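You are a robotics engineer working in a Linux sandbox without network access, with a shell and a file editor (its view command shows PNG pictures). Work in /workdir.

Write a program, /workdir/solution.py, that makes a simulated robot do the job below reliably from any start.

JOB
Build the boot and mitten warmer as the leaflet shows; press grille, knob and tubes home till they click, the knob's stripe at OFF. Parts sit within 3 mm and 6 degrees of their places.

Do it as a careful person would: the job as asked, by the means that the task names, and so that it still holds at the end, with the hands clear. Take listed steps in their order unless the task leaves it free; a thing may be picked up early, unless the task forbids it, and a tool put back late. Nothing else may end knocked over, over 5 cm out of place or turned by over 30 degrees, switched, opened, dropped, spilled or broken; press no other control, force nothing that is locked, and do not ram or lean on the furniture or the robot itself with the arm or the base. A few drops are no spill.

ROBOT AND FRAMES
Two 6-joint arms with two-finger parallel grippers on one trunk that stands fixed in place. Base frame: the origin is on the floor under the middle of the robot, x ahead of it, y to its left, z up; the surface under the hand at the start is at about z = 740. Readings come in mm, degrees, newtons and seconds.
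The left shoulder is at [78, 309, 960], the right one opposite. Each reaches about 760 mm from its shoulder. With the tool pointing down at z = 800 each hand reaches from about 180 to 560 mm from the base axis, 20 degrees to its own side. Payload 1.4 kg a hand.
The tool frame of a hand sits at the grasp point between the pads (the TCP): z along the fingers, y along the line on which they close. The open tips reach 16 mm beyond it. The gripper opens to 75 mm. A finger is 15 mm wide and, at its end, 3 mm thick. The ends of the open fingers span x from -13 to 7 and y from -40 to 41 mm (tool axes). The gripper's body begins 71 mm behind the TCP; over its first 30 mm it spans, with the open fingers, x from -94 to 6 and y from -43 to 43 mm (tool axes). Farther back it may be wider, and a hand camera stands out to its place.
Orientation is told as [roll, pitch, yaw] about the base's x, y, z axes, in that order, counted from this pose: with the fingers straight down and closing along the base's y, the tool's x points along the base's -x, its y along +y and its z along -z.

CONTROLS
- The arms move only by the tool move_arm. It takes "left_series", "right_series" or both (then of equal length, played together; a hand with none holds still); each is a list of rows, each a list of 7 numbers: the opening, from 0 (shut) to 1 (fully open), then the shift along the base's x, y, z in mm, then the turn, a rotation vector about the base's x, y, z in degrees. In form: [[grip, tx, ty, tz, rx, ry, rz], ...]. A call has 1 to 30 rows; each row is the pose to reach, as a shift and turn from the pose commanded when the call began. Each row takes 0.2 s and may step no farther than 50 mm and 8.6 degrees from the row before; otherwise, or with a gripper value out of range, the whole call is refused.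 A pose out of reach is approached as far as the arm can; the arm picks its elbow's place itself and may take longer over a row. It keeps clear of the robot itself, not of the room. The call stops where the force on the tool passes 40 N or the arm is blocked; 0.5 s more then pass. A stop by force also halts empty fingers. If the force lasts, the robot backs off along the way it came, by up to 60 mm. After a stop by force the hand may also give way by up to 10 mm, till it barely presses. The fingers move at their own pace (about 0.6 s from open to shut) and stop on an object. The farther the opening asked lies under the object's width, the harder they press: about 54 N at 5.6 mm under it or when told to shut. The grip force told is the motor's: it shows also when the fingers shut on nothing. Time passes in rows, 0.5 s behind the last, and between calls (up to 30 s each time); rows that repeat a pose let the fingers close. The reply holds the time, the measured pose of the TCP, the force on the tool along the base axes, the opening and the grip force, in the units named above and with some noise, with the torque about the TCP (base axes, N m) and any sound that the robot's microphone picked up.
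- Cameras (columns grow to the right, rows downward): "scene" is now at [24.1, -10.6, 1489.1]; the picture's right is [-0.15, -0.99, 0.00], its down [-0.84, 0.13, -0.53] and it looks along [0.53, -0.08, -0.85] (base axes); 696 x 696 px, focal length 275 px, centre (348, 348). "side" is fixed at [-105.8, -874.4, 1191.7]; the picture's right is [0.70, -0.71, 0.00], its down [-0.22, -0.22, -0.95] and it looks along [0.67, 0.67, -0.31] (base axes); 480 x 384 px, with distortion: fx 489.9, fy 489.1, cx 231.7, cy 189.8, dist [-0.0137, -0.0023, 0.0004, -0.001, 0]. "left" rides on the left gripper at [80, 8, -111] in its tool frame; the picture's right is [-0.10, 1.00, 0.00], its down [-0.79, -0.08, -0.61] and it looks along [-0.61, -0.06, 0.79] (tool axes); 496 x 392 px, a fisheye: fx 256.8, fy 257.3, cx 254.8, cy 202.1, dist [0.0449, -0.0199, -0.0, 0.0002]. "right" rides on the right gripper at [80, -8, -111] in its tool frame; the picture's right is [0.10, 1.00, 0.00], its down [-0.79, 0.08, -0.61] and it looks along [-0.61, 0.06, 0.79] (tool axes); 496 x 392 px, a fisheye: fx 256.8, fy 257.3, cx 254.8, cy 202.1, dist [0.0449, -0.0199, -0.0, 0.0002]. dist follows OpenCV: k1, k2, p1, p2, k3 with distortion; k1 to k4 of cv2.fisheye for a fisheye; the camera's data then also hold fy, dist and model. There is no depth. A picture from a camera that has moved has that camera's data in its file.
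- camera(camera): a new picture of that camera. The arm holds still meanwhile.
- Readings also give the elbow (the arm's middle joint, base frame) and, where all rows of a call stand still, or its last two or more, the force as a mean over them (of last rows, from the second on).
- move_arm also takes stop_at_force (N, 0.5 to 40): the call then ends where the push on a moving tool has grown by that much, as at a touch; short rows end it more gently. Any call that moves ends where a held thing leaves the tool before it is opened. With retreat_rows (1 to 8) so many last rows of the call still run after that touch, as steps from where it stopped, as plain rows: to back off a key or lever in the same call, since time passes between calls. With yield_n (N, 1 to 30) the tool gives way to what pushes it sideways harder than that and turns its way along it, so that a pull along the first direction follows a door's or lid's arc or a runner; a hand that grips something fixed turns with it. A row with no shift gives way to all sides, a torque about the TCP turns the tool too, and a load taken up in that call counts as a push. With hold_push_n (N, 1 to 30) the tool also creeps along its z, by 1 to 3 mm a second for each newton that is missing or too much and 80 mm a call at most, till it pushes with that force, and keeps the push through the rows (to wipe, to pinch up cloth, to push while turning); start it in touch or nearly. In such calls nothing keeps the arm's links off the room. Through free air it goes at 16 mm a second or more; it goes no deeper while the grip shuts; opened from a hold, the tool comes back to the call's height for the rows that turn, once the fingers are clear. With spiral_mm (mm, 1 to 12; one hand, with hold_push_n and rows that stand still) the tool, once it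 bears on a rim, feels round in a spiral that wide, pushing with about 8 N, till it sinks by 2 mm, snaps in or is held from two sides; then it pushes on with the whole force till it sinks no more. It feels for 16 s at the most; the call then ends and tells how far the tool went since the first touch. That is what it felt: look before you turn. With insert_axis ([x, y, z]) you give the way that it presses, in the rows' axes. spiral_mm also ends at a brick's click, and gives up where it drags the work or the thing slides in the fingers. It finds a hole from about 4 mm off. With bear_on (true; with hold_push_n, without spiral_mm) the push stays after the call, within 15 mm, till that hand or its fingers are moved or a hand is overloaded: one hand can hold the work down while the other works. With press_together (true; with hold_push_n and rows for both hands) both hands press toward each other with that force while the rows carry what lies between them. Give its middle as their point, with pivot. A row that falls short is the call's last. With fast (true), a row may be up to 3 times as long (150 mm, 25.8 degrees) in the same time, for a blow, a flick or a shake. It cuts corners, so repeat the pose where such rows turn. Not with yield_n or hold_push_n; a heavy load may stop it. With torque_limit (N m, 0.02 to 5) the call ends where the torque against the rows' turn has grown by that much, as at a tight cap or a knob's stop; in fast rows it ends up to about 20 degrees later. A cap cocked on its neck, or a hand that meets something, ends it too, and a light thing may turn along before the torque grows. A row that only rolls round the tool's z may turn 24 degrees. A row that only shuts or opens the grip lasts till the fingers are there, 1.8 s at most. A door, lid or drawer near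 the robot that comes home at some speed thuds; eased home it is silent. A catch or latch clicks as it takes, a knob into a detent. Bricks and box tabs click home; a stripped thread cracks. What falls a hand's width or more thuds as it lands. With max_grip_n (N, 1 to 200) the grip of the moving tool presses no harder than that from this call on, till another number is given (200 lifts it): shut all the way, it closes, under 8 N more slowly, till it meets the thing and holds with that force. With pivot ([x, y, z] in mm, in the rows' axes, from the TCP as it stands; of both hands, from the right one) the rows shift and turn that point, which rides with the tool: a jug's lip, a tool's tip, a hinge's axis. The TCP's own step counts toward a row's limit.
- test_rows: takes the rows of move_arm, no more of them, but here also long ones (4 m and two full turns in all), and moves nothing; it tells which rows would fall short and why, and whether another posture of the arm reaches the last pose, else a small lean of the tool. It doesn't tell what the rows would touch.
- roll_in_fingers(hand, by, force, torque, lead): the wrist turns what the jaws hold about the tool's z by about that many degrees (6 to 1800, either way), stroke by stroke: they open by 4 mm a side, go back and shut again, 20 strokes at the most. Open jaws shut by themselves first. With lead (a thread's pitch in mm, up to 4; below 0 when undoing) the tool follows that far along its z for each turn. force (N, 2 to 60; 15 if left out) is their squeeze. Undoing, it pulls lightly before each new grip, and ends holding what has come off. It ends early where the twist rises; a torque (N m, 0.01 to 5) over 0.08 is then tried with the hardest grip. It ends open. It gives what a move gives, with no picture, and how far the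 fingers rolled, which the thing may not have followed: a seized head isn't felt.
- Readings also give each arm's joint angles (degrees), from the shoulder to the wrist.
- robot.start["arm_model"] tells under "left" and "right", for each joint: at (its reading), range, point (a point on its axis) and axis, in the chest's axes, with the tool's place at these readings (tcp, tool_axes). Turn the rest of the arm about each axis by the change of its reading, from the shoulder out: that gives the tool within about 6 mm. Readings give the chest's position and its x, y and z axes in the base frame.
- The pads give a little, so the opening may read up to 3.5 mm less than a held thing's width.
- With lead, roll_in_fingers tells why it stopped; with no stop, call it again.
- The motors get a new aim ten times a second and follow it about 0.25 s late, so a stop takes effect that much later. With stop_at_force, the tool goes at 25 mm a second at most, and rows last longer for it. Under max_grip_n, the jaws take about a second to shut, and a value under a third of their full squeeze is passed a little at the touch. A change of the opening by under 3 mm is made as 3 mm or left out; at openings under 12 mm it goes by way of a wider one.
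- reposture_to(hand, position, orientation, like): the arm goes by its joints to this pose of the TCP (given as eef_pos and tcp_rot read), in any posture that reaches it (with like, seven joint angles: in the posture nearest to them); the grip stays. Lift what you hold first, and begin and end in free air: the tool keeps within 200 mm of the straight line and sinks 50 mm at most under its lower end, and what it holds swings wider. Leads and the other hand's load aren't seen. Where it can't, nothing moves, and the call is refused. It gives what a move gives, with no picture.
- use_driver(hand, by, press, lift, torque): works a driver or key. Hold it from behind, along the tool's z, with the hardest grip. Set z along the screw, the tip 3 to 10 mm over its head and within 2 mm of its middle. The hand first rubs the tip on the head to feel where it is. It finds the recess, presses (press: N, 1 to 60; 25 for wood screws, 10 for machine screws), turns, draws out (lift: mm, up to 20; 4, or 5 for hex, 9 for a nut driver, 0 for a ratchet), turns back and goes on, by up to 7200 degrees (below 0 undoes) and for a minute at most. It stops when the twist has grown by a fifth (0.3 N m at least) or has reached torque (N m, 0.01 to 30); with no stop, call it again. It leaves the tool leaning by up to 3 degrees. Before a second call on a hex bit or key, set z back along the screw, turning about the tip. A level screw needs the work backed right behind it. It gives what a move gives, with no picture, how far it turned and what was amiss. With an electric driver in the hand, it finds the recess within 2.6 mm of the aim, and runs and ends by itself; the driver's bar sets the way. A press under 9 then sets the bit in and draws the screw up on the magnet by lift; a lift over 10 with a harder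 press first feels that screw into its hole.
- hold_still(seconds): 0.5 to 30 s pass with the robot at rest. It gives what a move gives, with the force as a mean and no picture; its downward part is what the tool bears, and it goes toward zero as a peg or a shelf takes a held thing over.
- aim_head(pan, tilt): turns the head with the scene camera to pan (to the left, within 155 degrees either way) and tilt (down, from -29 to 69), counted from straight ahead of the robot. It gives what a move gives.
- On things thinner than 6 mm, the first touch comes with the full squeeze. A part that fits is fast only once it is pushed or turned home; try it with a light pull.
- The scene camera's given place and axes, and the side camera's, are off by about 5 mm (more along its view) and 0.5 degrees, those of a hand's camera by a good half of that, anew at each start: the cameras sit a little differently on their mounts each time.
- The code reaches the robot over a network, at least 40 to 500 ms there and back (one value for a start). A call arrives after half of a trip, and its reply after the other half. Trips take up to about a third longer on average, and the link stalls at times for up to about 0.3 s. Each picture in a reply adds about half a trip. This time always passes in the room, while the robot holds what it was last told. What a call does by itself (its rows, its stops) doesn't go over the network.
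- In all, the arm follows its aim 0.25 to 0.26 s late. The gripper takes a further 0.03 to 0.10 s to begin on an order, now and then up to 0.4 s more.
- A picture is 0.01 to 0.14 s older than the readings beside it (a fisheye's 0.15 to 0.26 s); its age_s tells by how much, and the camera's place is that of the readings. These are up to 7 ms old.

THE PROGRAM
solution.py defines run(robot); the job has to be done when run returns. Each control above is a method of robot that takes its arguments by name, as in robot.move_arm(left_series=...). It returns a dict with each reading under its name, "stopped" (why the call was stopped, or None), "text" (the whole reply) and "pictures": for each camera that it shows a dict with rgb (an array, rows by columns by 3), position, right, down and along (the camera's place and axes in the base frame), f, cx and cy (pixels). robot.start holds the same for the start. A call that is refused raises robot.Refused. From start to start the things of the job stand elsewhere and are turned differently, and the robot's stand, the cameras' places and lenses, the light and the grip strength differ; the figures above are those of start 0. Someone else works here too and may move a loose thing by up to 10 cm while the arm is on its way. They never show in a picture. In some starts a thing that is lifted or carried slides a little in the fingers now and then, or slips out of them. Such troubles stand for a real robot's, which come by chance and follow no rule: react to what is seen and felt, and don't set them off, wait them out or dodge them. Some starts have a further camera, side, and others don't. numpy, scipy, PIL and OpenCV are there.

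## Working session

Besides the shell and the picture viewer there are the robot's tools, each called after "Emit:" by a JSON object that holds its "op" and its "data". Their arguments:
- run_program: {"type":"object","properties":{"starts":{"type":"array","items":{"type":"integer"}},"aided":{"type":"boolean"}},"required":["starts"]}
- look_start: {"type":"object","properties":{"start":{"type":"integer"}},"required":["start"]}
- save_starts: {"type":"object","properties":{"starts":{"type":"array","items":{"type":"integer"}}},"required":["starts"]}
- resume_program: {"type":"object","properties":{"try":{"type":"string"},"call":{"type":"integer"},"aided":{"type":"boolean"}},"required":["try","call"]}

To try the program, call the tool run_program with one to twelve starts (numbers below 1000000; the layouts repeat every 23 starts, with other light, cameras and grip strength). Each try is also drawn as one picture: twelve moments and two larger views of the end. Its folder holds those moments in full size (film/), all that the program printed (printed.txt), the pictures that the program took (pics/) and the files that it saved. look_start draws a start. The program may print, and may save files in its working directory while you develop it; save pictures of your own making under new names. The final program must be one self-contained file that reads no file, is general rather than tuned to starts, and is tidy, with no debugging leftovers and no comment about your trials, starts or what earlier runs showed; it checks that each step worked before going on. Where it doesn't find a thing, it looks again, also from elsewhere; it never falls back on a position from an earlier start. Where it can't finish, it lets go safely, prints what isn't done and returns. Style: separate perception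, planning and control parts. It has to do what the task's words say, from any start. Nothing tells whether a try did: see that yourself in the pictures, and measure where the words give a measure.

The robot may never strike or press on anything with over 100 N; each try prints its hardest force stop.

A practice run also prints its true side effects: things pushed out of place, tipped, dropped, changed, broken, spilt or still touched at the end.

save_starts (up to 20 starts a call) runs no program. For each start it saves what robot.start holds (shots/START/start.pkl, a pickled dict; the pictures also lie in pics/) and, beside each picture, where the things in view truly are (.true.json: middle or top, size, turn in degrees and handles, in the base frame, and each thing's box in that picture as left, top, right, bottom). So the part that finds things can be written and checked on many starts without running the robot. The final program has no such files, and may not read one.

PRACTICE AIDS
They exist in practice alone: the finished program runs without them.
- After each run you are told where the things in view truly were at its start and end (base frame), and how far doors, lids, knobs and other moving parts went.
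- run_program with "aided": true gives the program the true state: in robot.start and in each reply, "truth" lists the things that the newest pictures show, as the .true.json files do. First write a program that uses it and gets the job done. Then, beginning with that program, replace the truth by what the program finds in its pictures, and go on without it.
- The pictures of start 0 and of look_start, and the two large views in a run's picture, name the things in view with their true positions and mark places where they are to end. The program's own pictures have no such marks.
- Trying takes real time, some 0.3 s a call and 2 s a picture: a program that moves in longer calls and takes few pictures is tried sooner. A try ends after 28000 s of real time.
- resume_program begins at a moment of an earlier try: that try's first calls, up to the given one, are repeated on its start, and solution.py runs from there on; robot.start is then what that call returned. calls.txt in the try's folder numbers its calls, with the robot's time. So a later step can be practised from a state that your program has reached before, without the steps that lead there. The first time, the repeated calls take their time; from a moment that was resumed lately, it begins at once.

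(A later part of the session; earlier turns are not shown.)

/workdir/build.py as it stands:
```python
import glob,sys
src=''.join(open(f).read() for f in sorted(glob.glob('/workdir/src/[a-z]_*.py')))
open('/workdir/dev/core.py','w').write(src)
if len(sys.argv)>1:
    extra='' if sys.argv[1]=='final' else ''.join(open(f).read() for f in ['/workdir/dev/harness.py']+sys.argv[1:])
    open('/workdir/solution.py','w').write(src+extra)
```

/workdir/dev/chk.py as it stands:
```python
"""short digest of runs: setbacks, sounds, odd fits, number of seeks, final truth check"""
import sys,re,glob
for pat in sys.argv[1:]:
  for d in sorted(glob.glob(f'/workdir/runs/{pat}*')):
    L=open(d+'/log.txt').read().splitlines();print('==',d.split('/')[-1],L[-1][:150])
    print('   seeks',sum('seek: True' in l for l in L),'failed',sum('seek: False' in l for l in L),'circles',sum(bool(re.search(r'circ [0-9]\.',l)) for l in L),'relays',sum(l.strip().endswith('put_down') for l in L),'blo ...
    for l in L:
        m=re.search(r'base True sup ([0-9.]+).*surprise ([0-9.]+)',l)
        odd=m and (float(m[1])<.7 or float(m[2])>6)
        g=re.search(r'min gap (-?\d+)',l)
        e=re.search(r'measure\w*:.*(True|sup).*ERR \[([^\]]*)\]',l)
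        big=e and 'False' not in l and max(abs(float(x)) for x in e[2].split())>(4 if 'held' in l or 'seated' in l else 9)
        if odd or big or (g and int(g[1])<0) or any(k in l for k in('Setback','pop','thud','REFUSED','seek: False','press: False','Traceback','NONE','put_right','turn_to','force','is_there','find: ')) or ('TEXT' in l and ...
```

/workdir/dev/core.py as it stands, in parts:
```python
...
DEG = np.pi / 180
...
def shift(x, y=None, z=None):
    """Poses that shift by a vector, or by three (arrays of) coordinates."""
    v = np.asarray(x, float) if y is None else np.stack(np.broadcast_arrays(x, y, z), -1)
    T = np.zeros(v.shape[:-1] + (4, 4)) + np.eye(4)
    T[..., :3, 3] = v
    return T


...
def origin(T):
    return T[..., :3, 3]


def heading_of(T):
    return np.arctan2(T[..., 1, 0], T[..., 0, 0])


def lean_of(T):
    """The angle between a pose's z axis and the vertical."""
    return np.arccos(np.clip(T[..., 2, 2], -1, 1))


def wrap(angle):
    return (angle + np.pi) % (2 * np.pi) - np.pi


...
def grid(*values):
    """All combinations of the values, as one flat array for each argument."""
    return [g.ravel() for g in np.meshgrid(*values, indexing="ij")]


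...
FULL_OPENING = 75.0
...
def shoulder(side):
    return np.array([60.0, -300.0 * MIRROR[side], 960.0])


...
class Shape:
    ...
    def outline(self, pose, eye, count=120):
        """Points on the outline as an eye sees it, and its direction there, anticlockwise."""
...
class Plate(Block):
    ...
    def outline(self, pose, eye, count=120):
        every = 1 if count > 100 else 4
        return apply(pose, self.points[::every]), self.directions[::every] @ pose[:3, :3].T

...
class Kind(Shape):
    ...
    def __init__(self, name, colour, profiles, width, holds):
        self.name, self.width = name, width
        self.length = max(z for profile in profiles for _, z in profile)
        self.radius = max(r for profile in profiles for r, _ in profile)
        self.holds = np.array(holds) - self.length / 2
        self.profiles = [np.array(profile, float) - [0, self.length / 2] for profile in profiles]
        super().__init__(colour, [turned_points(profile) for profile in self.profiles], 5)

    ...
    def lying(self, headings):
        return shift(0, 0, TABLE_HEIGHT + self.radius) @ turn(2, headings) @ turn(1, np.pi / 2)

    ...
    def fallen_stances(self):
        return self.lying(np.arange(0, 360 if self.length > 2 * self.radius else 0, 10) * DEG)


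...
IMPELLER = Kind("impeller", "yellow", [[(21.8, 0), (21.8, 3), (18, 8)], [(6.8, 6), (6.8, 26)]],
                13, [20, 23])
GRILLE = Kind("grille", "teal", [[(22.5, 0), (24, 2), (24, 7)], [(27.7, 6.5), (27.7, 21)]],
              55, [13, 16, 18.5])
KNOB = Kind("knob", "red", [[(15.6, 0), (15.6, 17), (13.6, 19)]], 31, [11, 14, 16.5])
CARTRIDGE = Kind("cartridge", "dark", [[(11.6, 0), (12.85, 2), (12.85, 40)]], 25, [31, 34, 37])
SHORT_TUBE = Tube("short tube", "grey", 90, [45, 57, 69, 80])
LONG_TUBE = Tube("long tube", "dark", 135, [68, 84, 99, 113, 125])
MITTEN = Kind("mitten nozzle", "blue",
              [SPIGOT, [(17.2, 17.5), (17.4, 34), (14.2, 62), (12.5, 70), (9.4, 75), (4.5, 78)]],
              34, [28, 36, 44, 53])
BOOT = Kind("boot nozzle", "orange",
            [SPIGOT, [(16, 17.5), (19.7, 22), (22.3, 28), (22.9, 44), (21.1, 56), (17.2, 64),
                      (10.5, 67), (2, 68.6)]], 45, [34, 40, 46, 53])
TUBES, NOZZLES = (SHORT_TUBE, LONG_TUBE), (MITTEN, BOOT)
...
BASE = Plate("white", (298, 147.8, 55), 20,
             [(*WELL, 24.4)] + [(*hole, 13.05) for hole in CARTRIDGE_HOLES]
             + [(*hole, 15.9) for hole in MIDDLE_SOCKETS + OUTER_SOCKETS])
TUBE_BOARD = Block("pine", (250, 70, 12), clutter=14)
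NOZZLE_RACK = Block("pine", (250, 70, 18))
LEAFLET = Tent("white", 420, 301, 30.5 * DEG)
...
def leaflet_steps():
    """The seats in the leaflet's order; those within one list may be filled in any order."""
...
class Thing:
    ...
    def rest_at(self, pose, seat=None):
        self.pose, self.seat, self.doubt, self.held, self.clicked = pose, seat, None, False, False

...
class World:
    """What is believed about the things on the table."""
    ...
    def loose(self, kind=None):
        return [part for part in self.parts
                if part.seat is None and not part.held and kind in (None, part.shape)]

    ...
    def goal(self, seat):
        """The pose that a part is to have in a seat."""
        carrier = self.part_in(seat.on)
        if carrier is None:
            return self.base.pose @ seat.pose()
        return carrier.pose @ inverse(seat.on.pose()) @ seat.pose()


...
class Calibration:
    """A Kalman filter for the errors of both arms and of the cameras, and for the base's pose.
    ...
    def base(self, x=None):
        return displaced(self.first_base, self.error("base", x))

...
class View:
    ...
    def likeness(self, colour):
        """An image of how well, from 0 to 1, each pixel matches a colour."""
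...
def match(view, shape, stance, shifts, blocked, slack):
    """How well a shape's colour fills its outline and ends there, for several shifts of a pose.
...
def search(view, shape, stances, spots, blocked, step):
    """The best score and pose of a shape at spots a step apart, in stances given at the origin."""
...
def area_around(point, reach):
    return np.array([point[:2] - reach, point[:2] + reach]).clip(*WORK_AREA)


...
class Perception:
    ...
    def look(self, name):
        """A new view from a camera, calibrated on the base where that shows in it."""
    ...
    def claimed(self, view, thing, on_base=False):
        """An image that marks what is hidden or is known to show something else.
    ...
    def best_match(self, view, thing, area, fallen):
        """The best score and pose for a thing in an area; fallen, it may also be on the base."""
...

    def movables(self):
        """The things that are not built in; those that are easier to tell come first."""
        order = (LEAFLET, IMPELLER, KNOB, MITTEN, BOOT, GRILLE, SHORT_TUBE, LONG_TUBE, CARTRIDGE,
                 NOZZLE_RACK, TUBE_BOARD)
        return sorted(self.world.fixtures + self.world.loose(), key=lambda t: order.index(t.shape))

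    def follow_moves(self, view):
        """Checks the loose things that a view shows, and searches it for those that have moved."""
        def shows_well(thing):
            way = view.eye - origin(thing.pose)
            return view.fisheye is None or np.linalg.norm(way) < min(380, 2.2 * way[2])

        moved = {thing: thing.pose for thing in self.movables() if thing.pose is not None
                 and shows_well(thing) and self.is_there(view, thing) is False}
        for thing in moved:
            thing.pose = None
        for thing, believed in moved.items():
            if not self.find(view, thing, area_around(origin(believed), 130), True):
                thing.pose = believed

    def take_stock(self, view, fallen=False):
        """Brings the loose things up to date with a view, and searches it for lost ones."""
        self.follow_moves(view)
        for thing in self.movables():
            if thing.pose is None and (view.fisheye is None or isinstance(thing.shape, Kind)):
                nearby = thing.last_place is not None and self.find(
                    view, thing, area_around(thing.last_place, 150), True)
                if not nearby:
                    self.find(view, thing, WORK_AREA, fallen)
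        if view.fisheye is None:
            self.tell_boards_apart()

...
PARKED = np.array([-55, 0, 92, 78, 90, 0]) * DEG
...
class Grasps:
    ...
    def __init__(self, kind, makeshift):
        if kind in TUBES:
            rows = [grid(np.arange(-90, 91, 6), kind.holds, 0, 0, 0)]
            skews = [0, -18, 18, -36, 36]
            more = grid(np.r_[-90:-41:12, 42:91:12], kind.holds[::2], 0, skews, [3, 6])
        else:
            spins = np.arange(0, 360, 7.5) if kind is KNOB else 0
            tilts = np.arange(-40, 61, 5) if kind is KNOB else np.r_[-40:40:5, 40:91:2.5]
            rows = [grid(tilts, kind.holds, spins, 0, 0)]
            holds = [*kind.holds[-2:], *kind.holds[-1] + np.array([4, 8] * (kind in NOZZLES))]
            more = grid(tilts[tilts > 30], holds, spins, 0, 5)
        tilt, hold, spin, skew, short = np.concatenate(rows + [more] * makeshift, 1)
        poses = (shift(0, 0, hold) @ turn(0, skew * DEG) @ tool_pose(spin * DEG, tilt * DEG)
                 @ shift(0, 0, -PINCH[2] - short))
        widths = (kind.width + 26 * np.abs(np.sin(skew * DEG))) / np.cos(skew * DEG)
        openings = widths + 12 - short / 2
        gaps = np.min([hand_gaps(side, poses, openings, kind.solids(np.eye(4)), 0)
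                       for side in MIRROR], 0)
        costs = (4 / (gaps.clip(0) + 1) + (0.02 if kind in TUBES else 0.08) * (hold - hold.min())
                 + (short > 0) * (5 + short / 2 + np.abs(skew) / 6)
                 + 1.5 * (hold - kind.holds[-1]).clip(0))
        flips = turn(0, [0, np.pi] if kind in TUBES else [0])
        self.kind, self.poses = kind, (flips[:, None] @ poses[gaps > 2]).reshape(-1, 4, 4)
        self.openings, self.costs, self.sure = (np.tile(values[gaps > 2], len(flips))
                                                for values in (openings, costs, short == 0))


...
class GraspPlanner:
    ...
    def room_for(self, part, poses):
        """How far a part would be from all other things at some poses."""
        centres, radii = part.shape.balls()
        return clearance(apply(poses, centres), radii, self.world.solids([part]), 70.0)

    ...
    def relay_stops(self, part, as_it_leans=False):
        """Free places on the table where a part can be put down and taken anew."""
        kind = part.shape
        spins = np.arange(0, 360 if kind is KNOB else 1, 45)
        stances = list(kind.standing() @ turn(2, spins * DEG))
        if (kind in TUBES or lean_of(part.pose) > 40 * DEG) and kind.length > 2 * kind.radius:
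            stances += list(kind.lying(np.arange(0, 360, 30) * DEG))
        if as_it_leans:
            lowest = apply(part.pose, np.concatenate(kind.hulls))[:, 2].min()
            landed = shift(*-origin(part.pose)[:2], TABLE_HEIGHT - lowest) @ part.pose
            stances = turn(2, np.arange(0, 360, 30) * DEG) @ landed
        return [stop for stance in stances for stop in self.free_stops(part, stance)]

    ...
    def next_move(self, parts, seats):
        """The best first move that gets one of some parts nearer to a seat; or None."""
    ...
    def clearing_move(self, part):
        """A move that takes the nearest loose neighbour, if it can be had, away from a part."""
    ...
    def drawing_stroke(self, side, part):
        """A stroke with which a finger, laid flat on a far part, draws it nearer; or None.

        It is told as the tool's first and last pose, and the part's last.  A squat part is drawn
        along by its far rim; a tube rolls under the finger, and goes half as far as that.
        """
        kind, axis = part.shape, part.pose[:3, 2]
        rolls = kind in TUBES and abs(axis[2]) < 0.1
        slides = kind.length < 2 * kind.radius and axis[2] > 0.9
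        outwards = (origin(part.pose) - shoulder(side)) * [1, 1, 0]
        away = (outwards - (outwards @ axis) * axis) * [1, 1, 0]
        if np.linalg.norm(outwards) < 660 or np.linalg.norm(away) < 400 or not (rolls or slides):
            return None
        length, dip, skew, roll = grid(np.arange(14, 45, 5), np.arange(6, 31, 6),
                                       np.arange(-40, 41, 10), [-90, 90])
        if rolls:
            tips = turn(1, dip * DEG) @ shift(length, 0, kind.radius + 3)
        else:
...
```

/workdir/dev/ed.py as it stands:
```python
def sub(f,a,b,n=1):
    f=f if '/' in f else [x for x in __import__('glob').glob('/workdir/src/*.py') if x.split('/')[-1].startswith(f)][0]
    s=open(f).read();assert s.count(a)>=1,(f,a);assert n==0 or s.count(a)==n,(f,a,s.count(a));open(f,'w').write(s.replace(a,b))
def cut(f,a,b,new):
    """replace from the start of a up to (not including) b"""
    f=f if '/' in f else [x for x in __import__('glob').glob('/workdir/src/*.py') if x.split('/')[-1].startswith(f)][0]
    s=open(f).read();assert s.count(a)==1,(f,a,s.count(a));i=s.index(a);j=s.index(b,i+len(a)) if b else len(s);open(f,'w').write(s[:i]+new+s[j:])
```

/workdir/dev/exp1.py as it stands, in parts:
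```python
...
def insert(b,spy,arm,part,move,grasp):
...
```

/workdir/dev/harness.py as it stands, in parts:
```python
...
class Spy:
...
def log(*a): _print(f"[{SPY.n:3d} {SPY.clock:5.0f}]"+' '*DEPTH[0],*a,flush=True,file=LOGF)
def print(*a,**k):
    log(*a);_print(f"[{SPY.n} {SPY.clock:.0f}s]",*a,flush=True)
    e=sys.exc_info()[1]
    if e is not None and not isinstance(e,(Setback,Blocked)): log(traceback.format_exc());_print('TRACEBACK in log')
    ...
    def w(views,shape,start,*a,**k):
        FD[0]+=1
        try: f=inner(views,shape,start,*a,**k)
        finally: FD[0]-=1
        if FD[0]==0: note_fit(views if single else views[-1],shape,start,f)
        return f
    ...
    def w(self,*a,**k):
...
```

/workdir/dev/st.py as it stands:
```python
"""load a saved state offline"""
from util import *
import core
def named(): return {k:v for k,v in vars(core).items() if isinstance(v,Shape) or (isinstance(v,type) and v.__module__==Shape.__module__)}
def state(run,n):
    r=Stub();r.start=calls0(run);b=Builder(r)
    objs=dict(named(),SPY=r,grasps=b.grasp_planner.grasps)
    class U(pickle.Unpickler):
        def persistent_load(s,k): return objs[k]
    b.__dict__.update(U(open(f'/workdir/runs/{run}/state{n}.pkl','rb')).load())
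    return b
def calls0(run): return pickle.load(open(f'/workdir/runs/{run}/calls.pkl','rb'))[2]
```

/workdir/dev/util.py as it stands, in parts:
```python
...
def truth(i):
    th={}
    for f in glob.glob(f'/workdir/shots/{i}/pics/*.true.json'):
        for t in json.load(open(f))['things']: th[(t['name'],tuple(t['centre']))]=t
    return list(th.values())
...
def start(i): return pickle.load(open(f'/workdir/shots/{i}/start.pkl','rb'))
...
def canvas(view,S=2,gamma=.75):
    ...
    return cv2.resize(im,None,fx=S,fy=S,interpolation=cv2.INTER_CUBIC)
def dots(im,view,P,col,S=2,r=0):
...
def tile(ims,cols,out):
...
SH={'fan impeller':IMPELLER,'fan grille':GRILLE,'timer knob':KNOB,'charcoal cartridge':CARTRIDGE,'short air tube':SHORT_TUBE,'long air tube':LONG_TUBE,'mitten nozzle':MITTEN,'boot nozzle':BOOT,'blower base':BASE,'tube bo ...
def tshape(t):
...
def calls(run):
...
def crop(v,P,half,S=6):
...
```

```bash
cd /workdir/dev; sed -n 60,140p dry.py; cat > lying.py <<'E'
"""coverage of toppled parts: python lying.py first last"""
from st import *
LAY=[truth(i) for i in range(23)]
def smove(m):
    if m is None: return 'None'
    a,b=m.start@m.grasp,m.goal@m.grasp
    return f"{m.side} cost {m.cost:.1f} sure {m.sure} lean {180-lean_of(a)/DEG:.0f} roll {np.degrees(np.arcsin(a[2,1])):.0f} to {m.seat.spot if m.seat else origin(m.goal).round()} {'lying' if lean_of(m.goal)>1 else 'up'}"
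def case(seed):
    R=np.random.default_rng(seed);L=LAY[seed%23]
    steps=leaflet_steps();w=World(steps);cal=Calibration()
    w.table_edge=np.array([[230,-750],[950,-750],[950,750],[230,750.]])
    kind=[BOOT,MITTEN,BOOT,MITTEN,CARTRIDGE][seed%5]
    things=[tshape(t) for t in L if t['name'] in SH]
    w.base.pose=[T for s,T in things if s is BASE][0]
    for f in w.fixtures:
        c=[T for s,T in things if s is f.shape];f.pose=c[0] if c else None
    done=True;seats=None
    for step in steps:
        if step[0].kind is kind: done=False;seats=step
        poses=[T for s,T in things if s is step[0].kind]
        for seat,p,T in zip(step,[p for p in w.parts if p.shape is step[0].kind],poses+[None]*2):
            if done: p.rest_at(w.goal(seat),seat)
            else: p.pose=T
    g=GraspPlanner(w,cal);parts=[p for p in w.loose(kind) if p.pose is not None];p=parts[R.integers(len(parts))];o=origin(p.pose)*[1,1,0]
    for _ in range(99):
        a=R.uniform(0,2*np.pi);T=shift(o+R.uniform(60,100)*np.array([np.cos(a),np.sin(a),0]))@kind.lying(a+R.normal(0,.3))
        if g.room_for(p,T)>3 and T[0,3]>270: break
    p.pose=T
    t=time.process_time();m=g.next_move([p],seats);extra=''
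    if m is None:
        s=g.drawing_stroke('right' if T[1,3]<0 else 'left',p);extra=f'stroke {s is not None} clearing {g.clearing_move(p) is not None}'
    out=origin(T)-shoulder('right' if T[1,3]<0 else 'left')
    print(seed,kind.name,origin(T)[:2].round(),f'r {np.linalg.norm(out[:2]):.0f} head {wrap(np.arctan2(T[1,2],T[0,2])-np.arctan2(out[1],out[0]))/DEG:.0f} room {g.room_for(p,T):.0f}:',smove(m),extra,f'{time.process_time()-t:.0f}s',flush=True)
    return m
if __name__=='__main__':
    a=list(map(int,sys.argv[1:]));S=range(*a) if len(a)==2 else a
    r=[case(s) for s in S];print('none',sum(m is None for m in r),'of',len(r))
E
(python lying.py 0 40 > /tmp/l0.txt &  python lying.py 40 80 > /tmp/l1.txt; wait); cat /tmp/l0.txt /tmp/l1.txt | grep -i "none" | cut -c1-140
```

```text
Builder.grip=grip
def seek(s,aside): s.steer(aside,[(-s.depth,0,2)],dither=0);return True
Insertion.seek=Insertion.mount=seek
Insertion.press=lambda s:s.arm.sounds.append(('snap',s.arm.q))
core.foot_evidence=lambda v,t,p:RND.choice([-1,1])*10 if not any(x.pose is p and x.foot_odds>0 for x in B.world.parts) else 10
_route=PathPlanner.route
def route(s,side,a,b,o,load=None):
    r=_route(s,side,a,b,o,load)
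    if r and r[1].min()<-2: NOTE.append(f'gap {r[1].min():.0f}@{r[1].argmin()}/{len(r[1])}{load[0].shape.name[:3] if load else ""}')
    return r
PathPlanner.route=route
_carry=Builder.carry
def carry(s,m): LINE.append(f"{m.part.shape.name[:3]}{m.side[0].upper()}{'' if m.sure else '*'}{m.cost:.0f}{'' if m.seat else ','}");MOVES.append(m);_carry(s,m)
Builder.carry=carry
_sv=PathPlanner.side_view
def sv(s,*a):
    r=_sv(s,*a)
    if r is None: NOTE.append('no side view')
    return r
PathPlanner.side_view=sv
core.print=lambda t:NOTE.append(t[9:-1])
def dry(seed):
    global B,RND,LINE,MOVES
    RND=np.random.default_rng(seed);NOTE.clear();LINE=[];MOVES=[]
    st,placed=layout(seed);B=b=Builder(Robot());b.eyes=Eyes(b);w=b.world;b.calibrated={'left','right'}
    for s,T in placed: [x for x in [w.base]+w.fixtures+w.parts if x.shape is s and x.pose is None][0].pose=T
    w.table_edge=st[:2]+np.array([[-250,-600],[350,-600],[350,600],[-250,600.]]);b.calibration.move_base(w.base.pose)
    t=time.process_time()
    try: b.build();b.finish()
    except Exception: NOTE.append(traceback.format_exc())
    import collections
    N=[k if n==1 else f'{k} x{n}' for k,n in collections.Counter(NOTE).items()]
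    print(seed,'FAIL '+str(b.undone()[0]) if b.undone() else 'ok',f"base {origin(w.base.pose)[:2].round()} {heading_of(w.base.pose)/DEG:.0f} moves {len(LINE)} cpu {time.process_time()-t:.0f}",' '.join(l for l,m in zip(LINE,MOVES) if m.cost>14 or not m.sure),N or '',flush=True)
if __name__=='__main__':
    for seed in (range(int(sys.argv[1]),int(sys.argv[2])) if sys.argv[1]!='-' else map(int,sys.argv[2:])): dry(seed)
0 boot nozzle [ 648. -231.] r 592 head 92 room 11: None stroke False clearing False 0s
4 cartridge [ 277. -393.] r 236 head -141 room 70: None stroke False clearing False 0s
9 cartridge [ 703. -145.] r 661 head 101 room 67: None stroke False clearing False 0s
16 mitten nozzle [ 443. -185.] r 400 head 156 room 17: None stroke False clearing True 1s
17 boot nozzle [ 671. -185.] r 621 head 26 room 54: None stroke False clearing False 0s
20 boot nozzle [ 762. -285.] r 703 head 10 room 33: None stroke False clearing True 1s
28 mitten nozzle [ 493. -597.] r 525 head -16 room 70: None stroke False clearing False 0s
29 cartridge [ 621. -388.] r 568 head 61 room 54: None stroke False clearing True 1s
39 cartridge [ 295. -369.] r 244 head -164 room 70: None stroke False clearing False 0s
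none 9 of 40
40 boot nozzle [ 676. -213.] r 622 head 35 room 61: None stroke False clearing False 0s
55 boot nozzle [ 841. -420.] r 790 head -13 room 70: None stroke False clearing False 0s
60 boot nozzle [ 691. -434.] r 645 head 0 room 36: None stroke False clearing False 0s
69 cartridge [ 312. -207.] r 268 head 152 room 17: None stroke False clearing True 1s
73 mitten nozzle [ 623. -116.] r 593 head 2 room 32: None stroke False clearing False 0s
74 cartridge [ 613. -441.] r 570 head -142 room 7: None stroke False clearing False 0s
75 boot nozzle [ 314. -408.] r 276 head 176 room 70: None stroke False clearing False 0s
76 mitten nozzle [ 671. -434.] r 625 head 16 room 70: None stroke False clearing False 0s
79 cartridge [365. -64.] r 386 head -21 room 20: None stroke False clearing True 1s
none 9 of 40
```

```bash
cd /workdir/dev; python - <<'E'
from ed import *
cut('g','''        if kind in TUBES:
            rows = [grid(np.arange(-90, 91, 6)''','''        poses = (shift(0, 0, hold)''','''        skews = [0, -18, 18, -36, 36]
        if kind in TUBES:
            rows = [grid(np.arange(-90, 91, 6), kind.holds, 0, 0, 0)]
            more = [grid(np.r_[-90:-41:12, 42:91:12], kind.holds[::2], 0, skews, [3, 6])]
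        else:
            spins = np.arange(0, 360, 7.5) if kind is KNOB else 0
            tilts = np.arange(-40, 61, 5) if kind is KNOB else np.r_[-40:40:5, 40:91:2.5]
            rows = [grid(tilts, kind.holds, spins, 0, 0)]
            holds = [*kind.holds[-2:], *kind.holds[-1] + np.array([4, 8] * (kind in NOZZLES))]
            more = [grid(tilts[tilts > 30], holds, spins, 0, 5)]
            if kind.slender:        # for a part that has toppled
                more += [grid(np.r_[-150:-29:10, 30:151:10], 0, 0, skews, [2, 5])]
        tilt, hold, spin, skew, short = np.concatenate(rows + more * makeshift, 1)
''')
sub('g','''        costs = (4 / (gaps.clip(0) + 1) + (0.02 if kind in TUBES else 0.08) * (hold - hold.min())
''','''        costs = (4 / (gaps.clip(0) + 1)
                 + (0.02 if kind in TUBES else 0.08) * (hold - kind.holds[0]).clip(0)
''')
sub('g','''        openings = widths + 12 - short / 2
''','''        openings = np.minimum(widths + 12 - short / 2, FULL_OPENING)
''')
sub('g','''and kind.length > 2 * kind.radius:''','''and kind.slender:''')
sub('g','''        rolls = kind in TUBES and abs(axis[2]) < 0.1
        slides = kind.length < 2 * kind.radius and axis[2] > 0.9
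''','''        rolls, slides = abs(axis[2]) < 0.1, axis[2] > 0.9 and not kind.slender
''')
sub('g','''along by its far rim; a tube rolls under the finger, and goes half as far as that.''','''along by its far rim; one that lies rolls under the finger, and goes half as far as that.''')
sub('c','''        self.holds = np.array(holds) - self.length / 2
''','''        self.slender = self.length > 2 * self.radius
        self.holds = np.array(holds) - self.length / 2
''')
sub('c','360 if self.length > 2 * self.radius else 0','360 if self.slender else 0')
E
cd ..; python build.py; cd dev; (python lying.py 0 60 > /tmp/l0.txt &  python lying.py 60 120 > /tmp/l1.txt; wait); cat /tmp/l0.txt /tmp/l1.txt | grep -i "none\|False" | cut -c1-150
```

```text
0 boot nozzle [ 648. -231.] r 592 head 92 room 11: right cost 21.9 sure False lean 56 roll -30 to [ 360. -200.  763.] lying  8s
1 mitten nozzle [ 304. -180.] r 272 head 77 room 19: right cost 17.0 sure False lean 0 roll 0 to [ 380. -500.  757.] lying  9s
4 cartridge [ 277. -393.] r 236 head -141 room 70: right cost 21.7 sure False lean 10 roll 0 to [ 360. -440.  753.] lying  13s
9 cartridge [ 703. -145.] r 661 head 101 room 67: right cost 36.5 sure False lean 36 roll 30 to [340. -80. 753.] lying  12s
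11 mitten nozzle [ 325. -325.] r 266 head 176 room 70: right cost 17.1 sure False lean 0 roll 0 to [ 360. -180.  757.] lying  8s
16 mitten nozzle [ 443. -185.] r 400 head 156 room 17: right cost 25.0 sure False lean 12 roll 7 to [ 340. -360.  757.] lying  6s
17 boot nozzle [ 671. -185.] r 621 head 26 room 54: right cost 15.1 sure False lean 40 roll 0 to [360.  20. 763.] lying  6s
19 cartridge [ 409. -244.] r 354 head -46 room 17: right cost 22.6 sure False lean 15 roll -15 to [320.  40. 753.] lying  7s
20 boot nozzle [ 762. -285.] r 703 head 10 room 33: right cost 22.9 sure False lean 56 roll -14 to [340. 200. 763.] lying  6s
24 cartridge [310. -11.] r 382 head -114 room 13: right cost 30.9 sure False lean 18 roll 15 to [ 400. -500.  753.] lying  9s
28 mitten nozzle [ 493. -597.] r 525 head -16 room 70: right cost 17.6 sure False lean 20 roll 0 to [360.   0. 757.] lying  7s
29 cartridge [ 621. -388.] r 568 head 61 room 54: right cost 22.8 sure False lean 40 roll 0 to [340. 240. 753.] lying  7s
39 cartridge [ 295. -369.] r 244 head -164 room 70: right cost 21.9 sure False lean 10 roll 0 to [ 340. -340.  753.] lying  8s
40 boot nozzle [ 676. -213.] r 622 head 35 room 61: right cost 15.3 sure False lean 41 roll -8 to [360.  20. 763.] lying  6s
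55 boot nozzle [ 841. -420.] r 790 head -13 room 70: None stroke False clearing False 0s
58 mitten nozzle [ 481. -357.] r 425 head -60 room 6: right cost 18.0 sure False lean 20 roll 0 to [ 400. -180.  757.] lying  8s
59 cartridge [ 351. -129.] r 337 head -93 room 18: right cost 20.8 sure False lean 7 roll -7 to [ 340. -420.  753.] lying  9s
none 1 of 60
60 boot nozzle [ 691. -434.] r 645 head 0 room 36: right cost 15.1 sure False lean 50 roll 0 to [380. 100. 763.] lying  7s
67 boot nozzle [ 467. -398.] r 419 head 53 room 7: right cost 18.8 sure False lean 36 roll -30 to [ 360. -380.  763.] lying  9s
69 cartridge [ 312. -207.] r 268 head 152 room 17: left cost 27.0 sure False lean 20 roll 14 to [340. 180. 753.] lying  10s
70 boot nozzle [316.  18.] r 381 head 97 room 4: left cost 14.8 sure False lean 12 roll 7 to [360. 340. 763.] lying  6s
73 mitten nozzle [ 623. -116.] r 593 head 2 room 32: right cost 18.7 sure False lean 41 roll -8 to [ 360. -360.  757.] lying  7s
74 cartridge [ 613. -441.] r 570 head -142 room 7: right cost 18.7 sure False lean 50 roll 7 to [ 340. -220.  760.] up  9s
75 boot nozzle [ 314. -408.] r 276 head 176 room 70: right cost 14.1 sure False lean 0 roll 0 to [ 360. -340.  763.] lying  7s
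76 mitten nozzle [ 671. -434.] r 625 head 16 room 70: right cost 18.0 sure False lean 40 roll 0 to [ 360. -300.  757.] lying  6s
79 cartridge [365. -64.] r 386 head -21 room 20: right cost 24.1 sure False lean 10 roll 0 to [ 340. -280.  753.] lying  9s
80 boot nozzle [ 768. -353.] r 710 head -10 room 70: right cost 32.8 sure False lean 55 roll 28 to [360. 120. 763.] lying  6s
83 mitten nozzle [786. -43.] r 770 head 3 room 70: None stroke False clearing False 0s
84 cartridge [ 694. -197.] r 642 head -47 room 70: right cost 27.8 sure False lean 43 roll 7 to [340. -80. 753.] lying  10s
88 mitten nozzle [597. -91.] r 577 head 45 room 42: right cost 18.2 sure False lean 40 roll 0 to [400. 220. 757.] lying  6s
89 cartridge [642. -69.] r 626 head -99 room 44: right cost 26.2 sure False lean 22 roll 22 to [ 360. -200.  753.] lying  8s
92 boot nozzle [ 692. -509.] r 665 head 22 room 70: right cost 15.4 sure False lean 50 roll 0 to [ 360. -200.  763.] lying  6s
94 cartridge [325. -92.] r 337 head 89 room 12: right cost 20.0 sure False lean 0 roll 0 to [ 380. -140.  753.] lying  8s
95 boot nozzle [ 661. -394.] r 608 head -20 room 70: right cost 14.9 sure False lean 40 roll 0 to [360. 180. 763.] lying  5s
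96 mitten nozzle [ 445. -152.] r 413 head 156 room 19: right cost 17.4 sure False lean 20 roll 0 to [ 360. -380.  757.] lying  10s
97 boot nozzle [ 690. -240.] r 633 head 51 room 70: right cost 15.6 sure False lean 50 roll -8 to [360. 100. 763.] lying  6s
99 cartridge [ 585. -148.] r 547 head -161 room 30: right cost 21.2 sure False lean 20 roll 0 to [ 360. -300.  753.] lying  11s
103 mitten nozzle [ 447. -342.] r 389 head 66 room 7: right cost 28.3 sure False lean 18 roll 18 to [ 360. -180.  757.] lying  6s
105 boot nozzle [ 644. -409.] r 594 head 7 room 70: right cost 14.9 sure False lean 40 roll 0 to [360. 200. 763.] lying  6s
106 mitten nozzle [767. -51.] r 750 head 43 room 70: None stroke False clearing False 0s
108 mitten nozzle [ 630. -237.] r 573 head -1 room 7: right cost 17.8 sure False lean 30 roll 0 to [ 340. -340.  757.] lying  6s
112 boot nozzle [ 787. -285.] r 727 head -54 room 63: None stroke False clearing True 1s
115 boot nozzle [ 721. -292.] r 661 head -0 room 70: right cost 16.5 sure False lean 50 roll -8 to [ 360. -200.  763.] lying  6s
117 boot nozzle [ 717. -214.] r 663 head 76 room 70: right cost 21.2 sure False lean 41 roll -30 to [ 400. -480.  763.] lying  6s
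none 3 of 60
```

```bash
cd /workdir/dev; (timeout 400 python dry.py 0 6 > /tmp/d0.txt 2>&1 & timeout 400 python dry.py 6 12 > /tmp/d1.txt 2>&1; wait); cat /tmp/d0.txt /tmp/d1.txt | cut -c1-200; python chk.py 048 | grep -v "measure_held\|seek: False\|cannot be reached" | cut -c1-170 | head -70
```

```text
0 ok base [563.   4.] -90 moves 17 cpu 68 shoL16, lonL*24, 
1 ok base [546.  54.] -89 moves 15 cpu 32  
2 ok base [ 505. -120.] -90 moves 15 cpu 43  
3 ok base [410. -79.] 141 moves 15 cpu 73 shoL16, 
4 ok base [577. 133.] -35 moves 17 cpu 54 mitR*24, lonL20, booR*29, 
5 ok base [ 485. -141.] -90 moves 15 cpu 28  
6 ok base [581.  16.] 19 moves 17 cpu 73 knoR17, lonL15, 
7 FAIL short tube base [580.  77.] 109 moves 7 cpu 30  ['the short tube cannot be reached x19']
8 ok base [510. -85.] 87 moves 17 cpu 82 shoL15, lonL15, 
9 FAIL long tube base [581.  57.] 175 moves 12 cpu 42 shoL*26, ['the long tube cannot be reached x20']
10 ok base [609. -57.] -90 moves 16 cpu 51 lonL*26, 
11 ok base [417.  90.] -90 moves 14 cpu 39 shoL*34, ['gap -15@0/87sho']
== 048_start606 [488   947] UNDONE [] real 1125s cpu 69s pics 114
   seeks 13 failed 3 circles 10 relays 3 blocked 0
   [263   502]  route: right 69 min gap -7 
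== 048_start607 [488   998] UNDONE [] real 1157s cpu 62s pics 120
   seeks 13 failed 0 circles 0 relays 4 blocked 0
   [ 69   137]  measure: long tube True sup 0.84 vis 0.41 moved 2.8mm 0.1d [481.7 329.8 755.8] lean 90 ERR [-6.2 19.1 -0.2] tilt est 90 true 90 
== 048_start609 [523   952] UNDONE [] real 1157s cpu 64s pics 129
   seeks 13 failed 0 circles 2 relays 5 blocked 0
== 048_start610 [548  1010] UNDONE ['boot nozzle'] real 1230s cpu 78s pics 146
   seeks 12 failed 0 circles 8 relays 3 blocked 0
   [179   338]   is_there: board False [597.8 272.7 752. ] lean 0  
   [179   338]   find: board [619.9 358.4 752. ] lean 0  
   [336   660]  is_there: board False [613.  352.7 752. ] lean 0  
   [336   660]  find: board False  
   [399   787]  route: right 28 min gap -3 
   [452   891]  is_there: boot nozzle False [ 439.2 -393.4  777.2] lean 1 ERR [90.5 -4.6 14.2] tilt est 1 true 90 
   [452   891]  find: boot nozzle [ 351.7 -388.4  762.9] lean 90 ERR [ 3.  -0.6 -0.1] tilt est 90 true 90 
== 048_start611 [529  1043] UNDONE ['boot nozzle'] real 1185s cpu 67s pics 144
   seeks 12 failed 0 circles 1 relays 3 blocked 0
   [433   880]  is_there: boot nozzle False [ 576.2 -407.3  774.5] lean 1 ERR [-79.6  30.1  11.5] tilt est 1 true 90 
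   [433   880]  find: boot nozzle [ 653.7 -437.3  762.9] lean 90 ERR [-2.2 -0.  -0.1] tilt est 90 true 90 
== 048_start612 [504  1075] UNDONE [] real 1244s cpu 71s pics 123
   seeks 13 failed 0 circles 7 relays 4 blocked 0
   [ 28    60] Setback: the impeller is not as expected.
   [ 30    64]   is_there: impeller False [445.6 196.9 753.5] lean 0 ERR [21.9 91.6  0.5] tilt est 0 true 0 
   [ 30    64]   find: impeller [423.5 104.9 753. ] lean 0 ERR [ 0.3 -0.5  0. ] tilt est 0 true 0 
   [ 60   124]  is_there: grille False [401.5 464.4 750.5] lean 0 ERR [-1.7 -2.3  0.5] tilt est 0 true 0 
   [ 60   124]  find: grille False  
== 048_start613 [487   926] UNDONE [] real 1116s cpu 72s pics 115
   seeks 13 failed 2 circles 8 relays 3 blocked 0
   [181   342]  measure: long tube True sup 0.55 vis 0.39 moved 1.7mm 1.2d [629.1 399.8 756.7] lean 89 ERR [ 16.8 -17.9  -5.3] tilt est 89 true 85 
   [184   349]   measure: long tube True sup 0.51 vis 0.34 moved 7.4mm 9.4d [633.3 405.7 755.9] lean 90 ERR [ 20.9 -12.1  -6.1] tilt est 90 true 85 
   [339   632]  measure: long tube True sup 0.77 vis 1.00 moved 24.7mm 2.5d [607.7 428.1 771.9] lean 82 ERR [-3.7 10.3  9.9] tilt est 82 true 85 
   [354   660]   route: left 106 min gap -2 
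== 048_start615 [608  1126] UNDONE [] real 1350s cpu 109s pics 148
   seeks 13 failed 0 circles 5 relays 8 blocked 0
   [117   211] put_right 
   [133   241]  turn_to_off 
== 048_start616 [436   861] UNDONE [] real 1050s cpu 52s pics 102
   seeks 13 failed 2 circles 11 relays 1 blocked 0
   [176   343]   is_there: board False [538.5 371.1 752. ] lean 0  
   [176   343]   find: board [588.  480.1 752.3] lean 0  
   [201   394]   is_there: board False [588.  480.1 752.3] lean 0  
   [201   394]   find: board [544.7 371.6 752.1] lean 0  
== 048_start617 [438   904] UNDONE [] real 1085s cpu 64s pics 105
   seeks 13 failed 0 circles 3 relays 2 blocked 0
== 048_start618 [468  1008] UNDONE [] real 1149s cpu 89s pics 111
   seeks 13 failed 0 circles 2 relays 3 blocked 0
== 048_start619 [445   969] UNDONE [] real 1133s cpu 62s pics 107
   seeks 13 failed 0 circles 2 relays 2 blocked 0
```

```bash
cd /workdir/dev; cat > /tmp/t.py <<'E'
import sys;sys.path.insert(0,'/workdir/dev')
from st import *
import re
ims=[]
for run,n in (('048_start610',179),('048_start616',176)):
    C=calls(run);rep=C[n][2];print(run,C[n][1],[t for t in rep['truth'] if 'board' in t['name']] if isinstance(rep['truth'],list) else None)
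    ns=max(int(re.findall(r'state(\d+)',f)[0]) for f in glob.glob(f'/workdir/runs/{run}/state*.pkl') if int(re.findall(r'state(\d+)',f)[0])<=n)
    b=state(run,ns);b.robot.reply=rep
    for a in b.arms.values(): a.q=a.command=PARKED.copy()
    v=b.eyes.look('scene');board=[f for f in b.world.fixtures if f.shape is TUBE_BOARD][0]
    shifts = np.stack(grid(np.arange(-8, 9, 2.0), np.arange(-8, 9, 2.0), 0), -1)
    bl=b.eyes.claimed(v,board);sc,sh=match(v,board.shape,board.pose,shifts,bl,1);print(origin(board.pose),heading_of(board.pose)/DEG,sc.max(),sh[40]);print(b.eyes.best_match(v,board,area_around(origin(board.pose),130),True)[0])
    im=canvas(v,4);dots(im,v,board.shape.outline(board.pose,v.eye)[0],(0,255,0),4,1);lk=cv2.resize(np.uint8(255*np.dstack([bl*.5,v.likeness('pine'),v.likeness('pine')])),None,fx=4,fy=4)
    c=crop(v,origin(board.pose),60,4);ims+=[c(im)[::-1,::-1],c(lk)[::-1,::-1]]
tile(ims,4,'/workdir/view/a.png')
E
python /tmp/t.py; mkdir -p /tmp/old; cat src_048/[a-z]_*.py > /tmp/old/core.py; sed 's#/workdir/dev#/tmp/old#' util.py > /tmp/old/util.py; cp dry.py /tmp/old/; cd /tmp/old; timeout 300 python dry.py - 7 9
```

```text
048_start610 {'camera': 'left'} [{'name': 'tube board', 'centre': [592.0, 270.0, 753.0], 'size': [250.0, 70.0, 26.0], 'yaw': -101.0, 'tilt': 0, 'foot_top_z': [740.0, 766.0]}]
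7 FAIL short tube base [580.  77.] 109 moves 7 cpu 27  ['the short tube cannot be reached x19']
9 FAIL long tube base [581.  57.] 175 moves 12 cpu 32 shoL*26, ['the long tube cannot be reached x20']Traceback (most recent call last):
  File "/tmp/t.py", line 10, in <module>
    v=b.eyes.look('scene');board=[f for f in b.world.fixtures if f.shape is TUBE_BOARD][0]
  File "/workdir/dev/core.py", line 1356, in look
    picture = self.robot.camera(camera=name)["pictures"][name]
              ~~~~~~~~~~~~~~~~~~~~~~~~~~~~~~~~~~~~~~~~~~^^^^^^
KeyError: 'scene'
```

View /workdir/view/a.png

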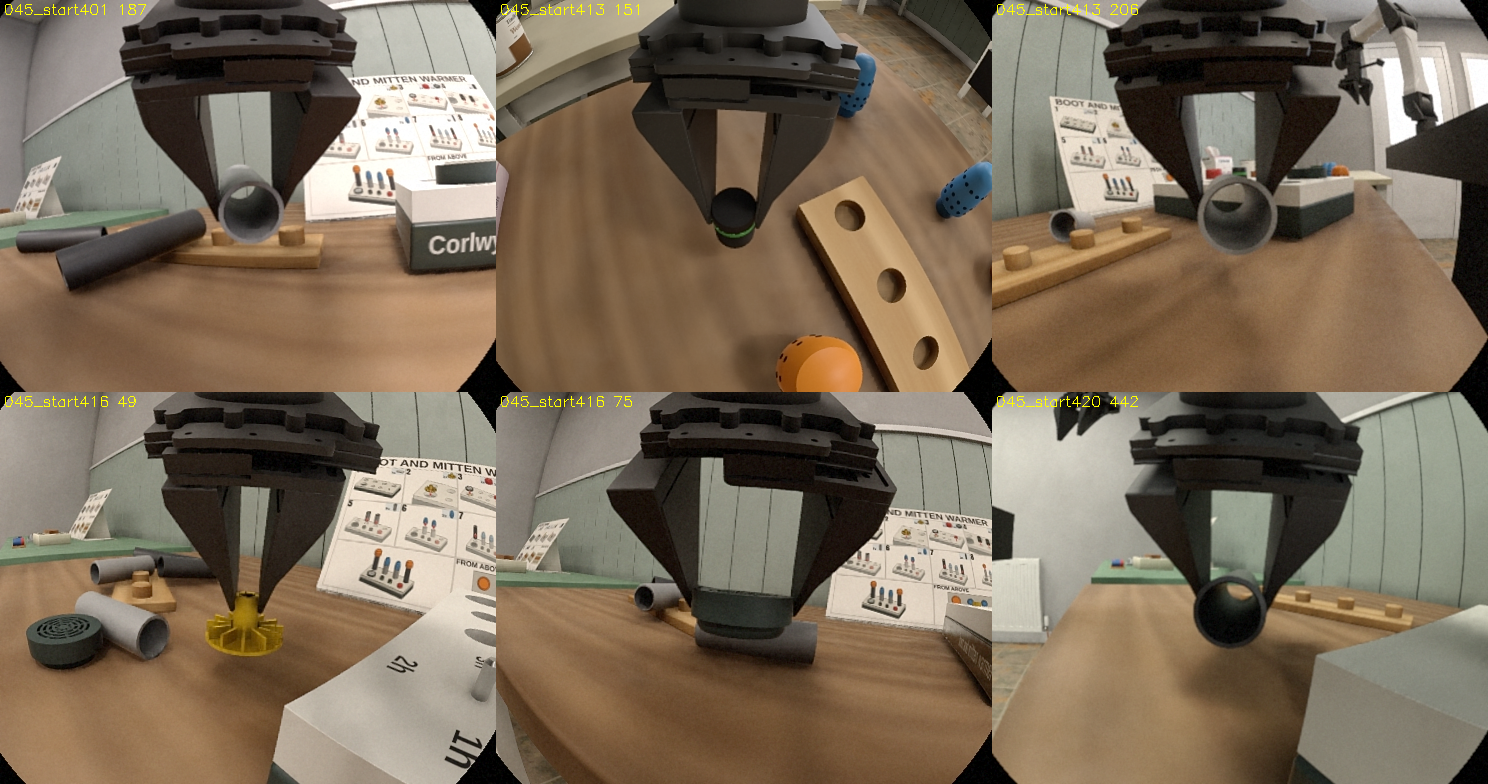

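```bash
cd /workdir/dev; cat > /tmp/t.py <<'E'
import sys;sys.path.insert(0,'/workdir/dev')
from util import *
import re
for f in sorted(glob.glob('/workdir/runs/0[34][0-9]_start*/log.txt')):
    s=int(re.findall(r'start(\d+)',f)[0]);T={t['name']:t['centre'] for t in truth(s%23)};cam=None;old=None
    for l in open(f):
        m=re.search(r'look: (\w+)',l)
        if m: cam=m[1]
        m=re.search(r'is_there: (board|rack) False \[(.*?)\]',l)
        if m: old=np.array(m[2].split(),float)
        m=re.search(r'find: (board|rack) \[(.*?)\]',l)
        if m and old is not None:
            t=T.get({'board':'tube board','rack':'nozzle rack'}[m[1]])
            if t: print(f.split('/')[-2],l[:11],cam,m[1],'err before %.0f after %.0f'%(np.linalg.norm((old-t)[:2]),np.linalg.norm((np.array(m[2].split(),float)-t)[:2])))
E
python /tmp/t.py
```

```text
045_start420 [442   928] right board err before 2 after 104
045_start420 [467   985] right rack err before 3 after 3
048_start610 [179   338] left board err before 6 after 93
048_start616 [176   343] left board err before 12 after 116
048_start616 [201   394] scene board err before 116 after 6
```

```bash
cd /workdir/dev; python - <<'E'
from ed import *
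cut('f','''    def movables(self):''','''    def follow_moves''','''    def movables(self, view):
        """The things that are not built in; those that are easier to tell come first.

        The fixtures are left to the head's camera, which shows them whole.
        """
        order = (LEAFLET, IMPELLER, KNOB, MITTEN, BOOT, GRILLE, SHORT_TUBE, LONG_TUBE, CARTRIDGE,
                 NOZZLE_RACK, TUBE_BOARD)
        things = self.world.loose() + (self.world.fixtures if view.fisheye is None else [])
        return sorted(things, key=lambda thing: order.index(thing.shape))

''')
sub('f','for thing in self.movables() if thing.pose is not None','for thing in self.movables(view) if thing.pose is not None')
sub('f','''        for thing in self.movables():
            if thing.pose is None and (view.fisheye is None or isinstance(thing.shape, Kind)):
''','''        for thing in self.movables(view):
            if thing.pose is None:
''')
E
cd ..; rm -rf dev/src_049; cp -r src dev/src_049; python build.py dev/full.py; awk 'length>100' src/*.py | head
```

```text
(no output)
```

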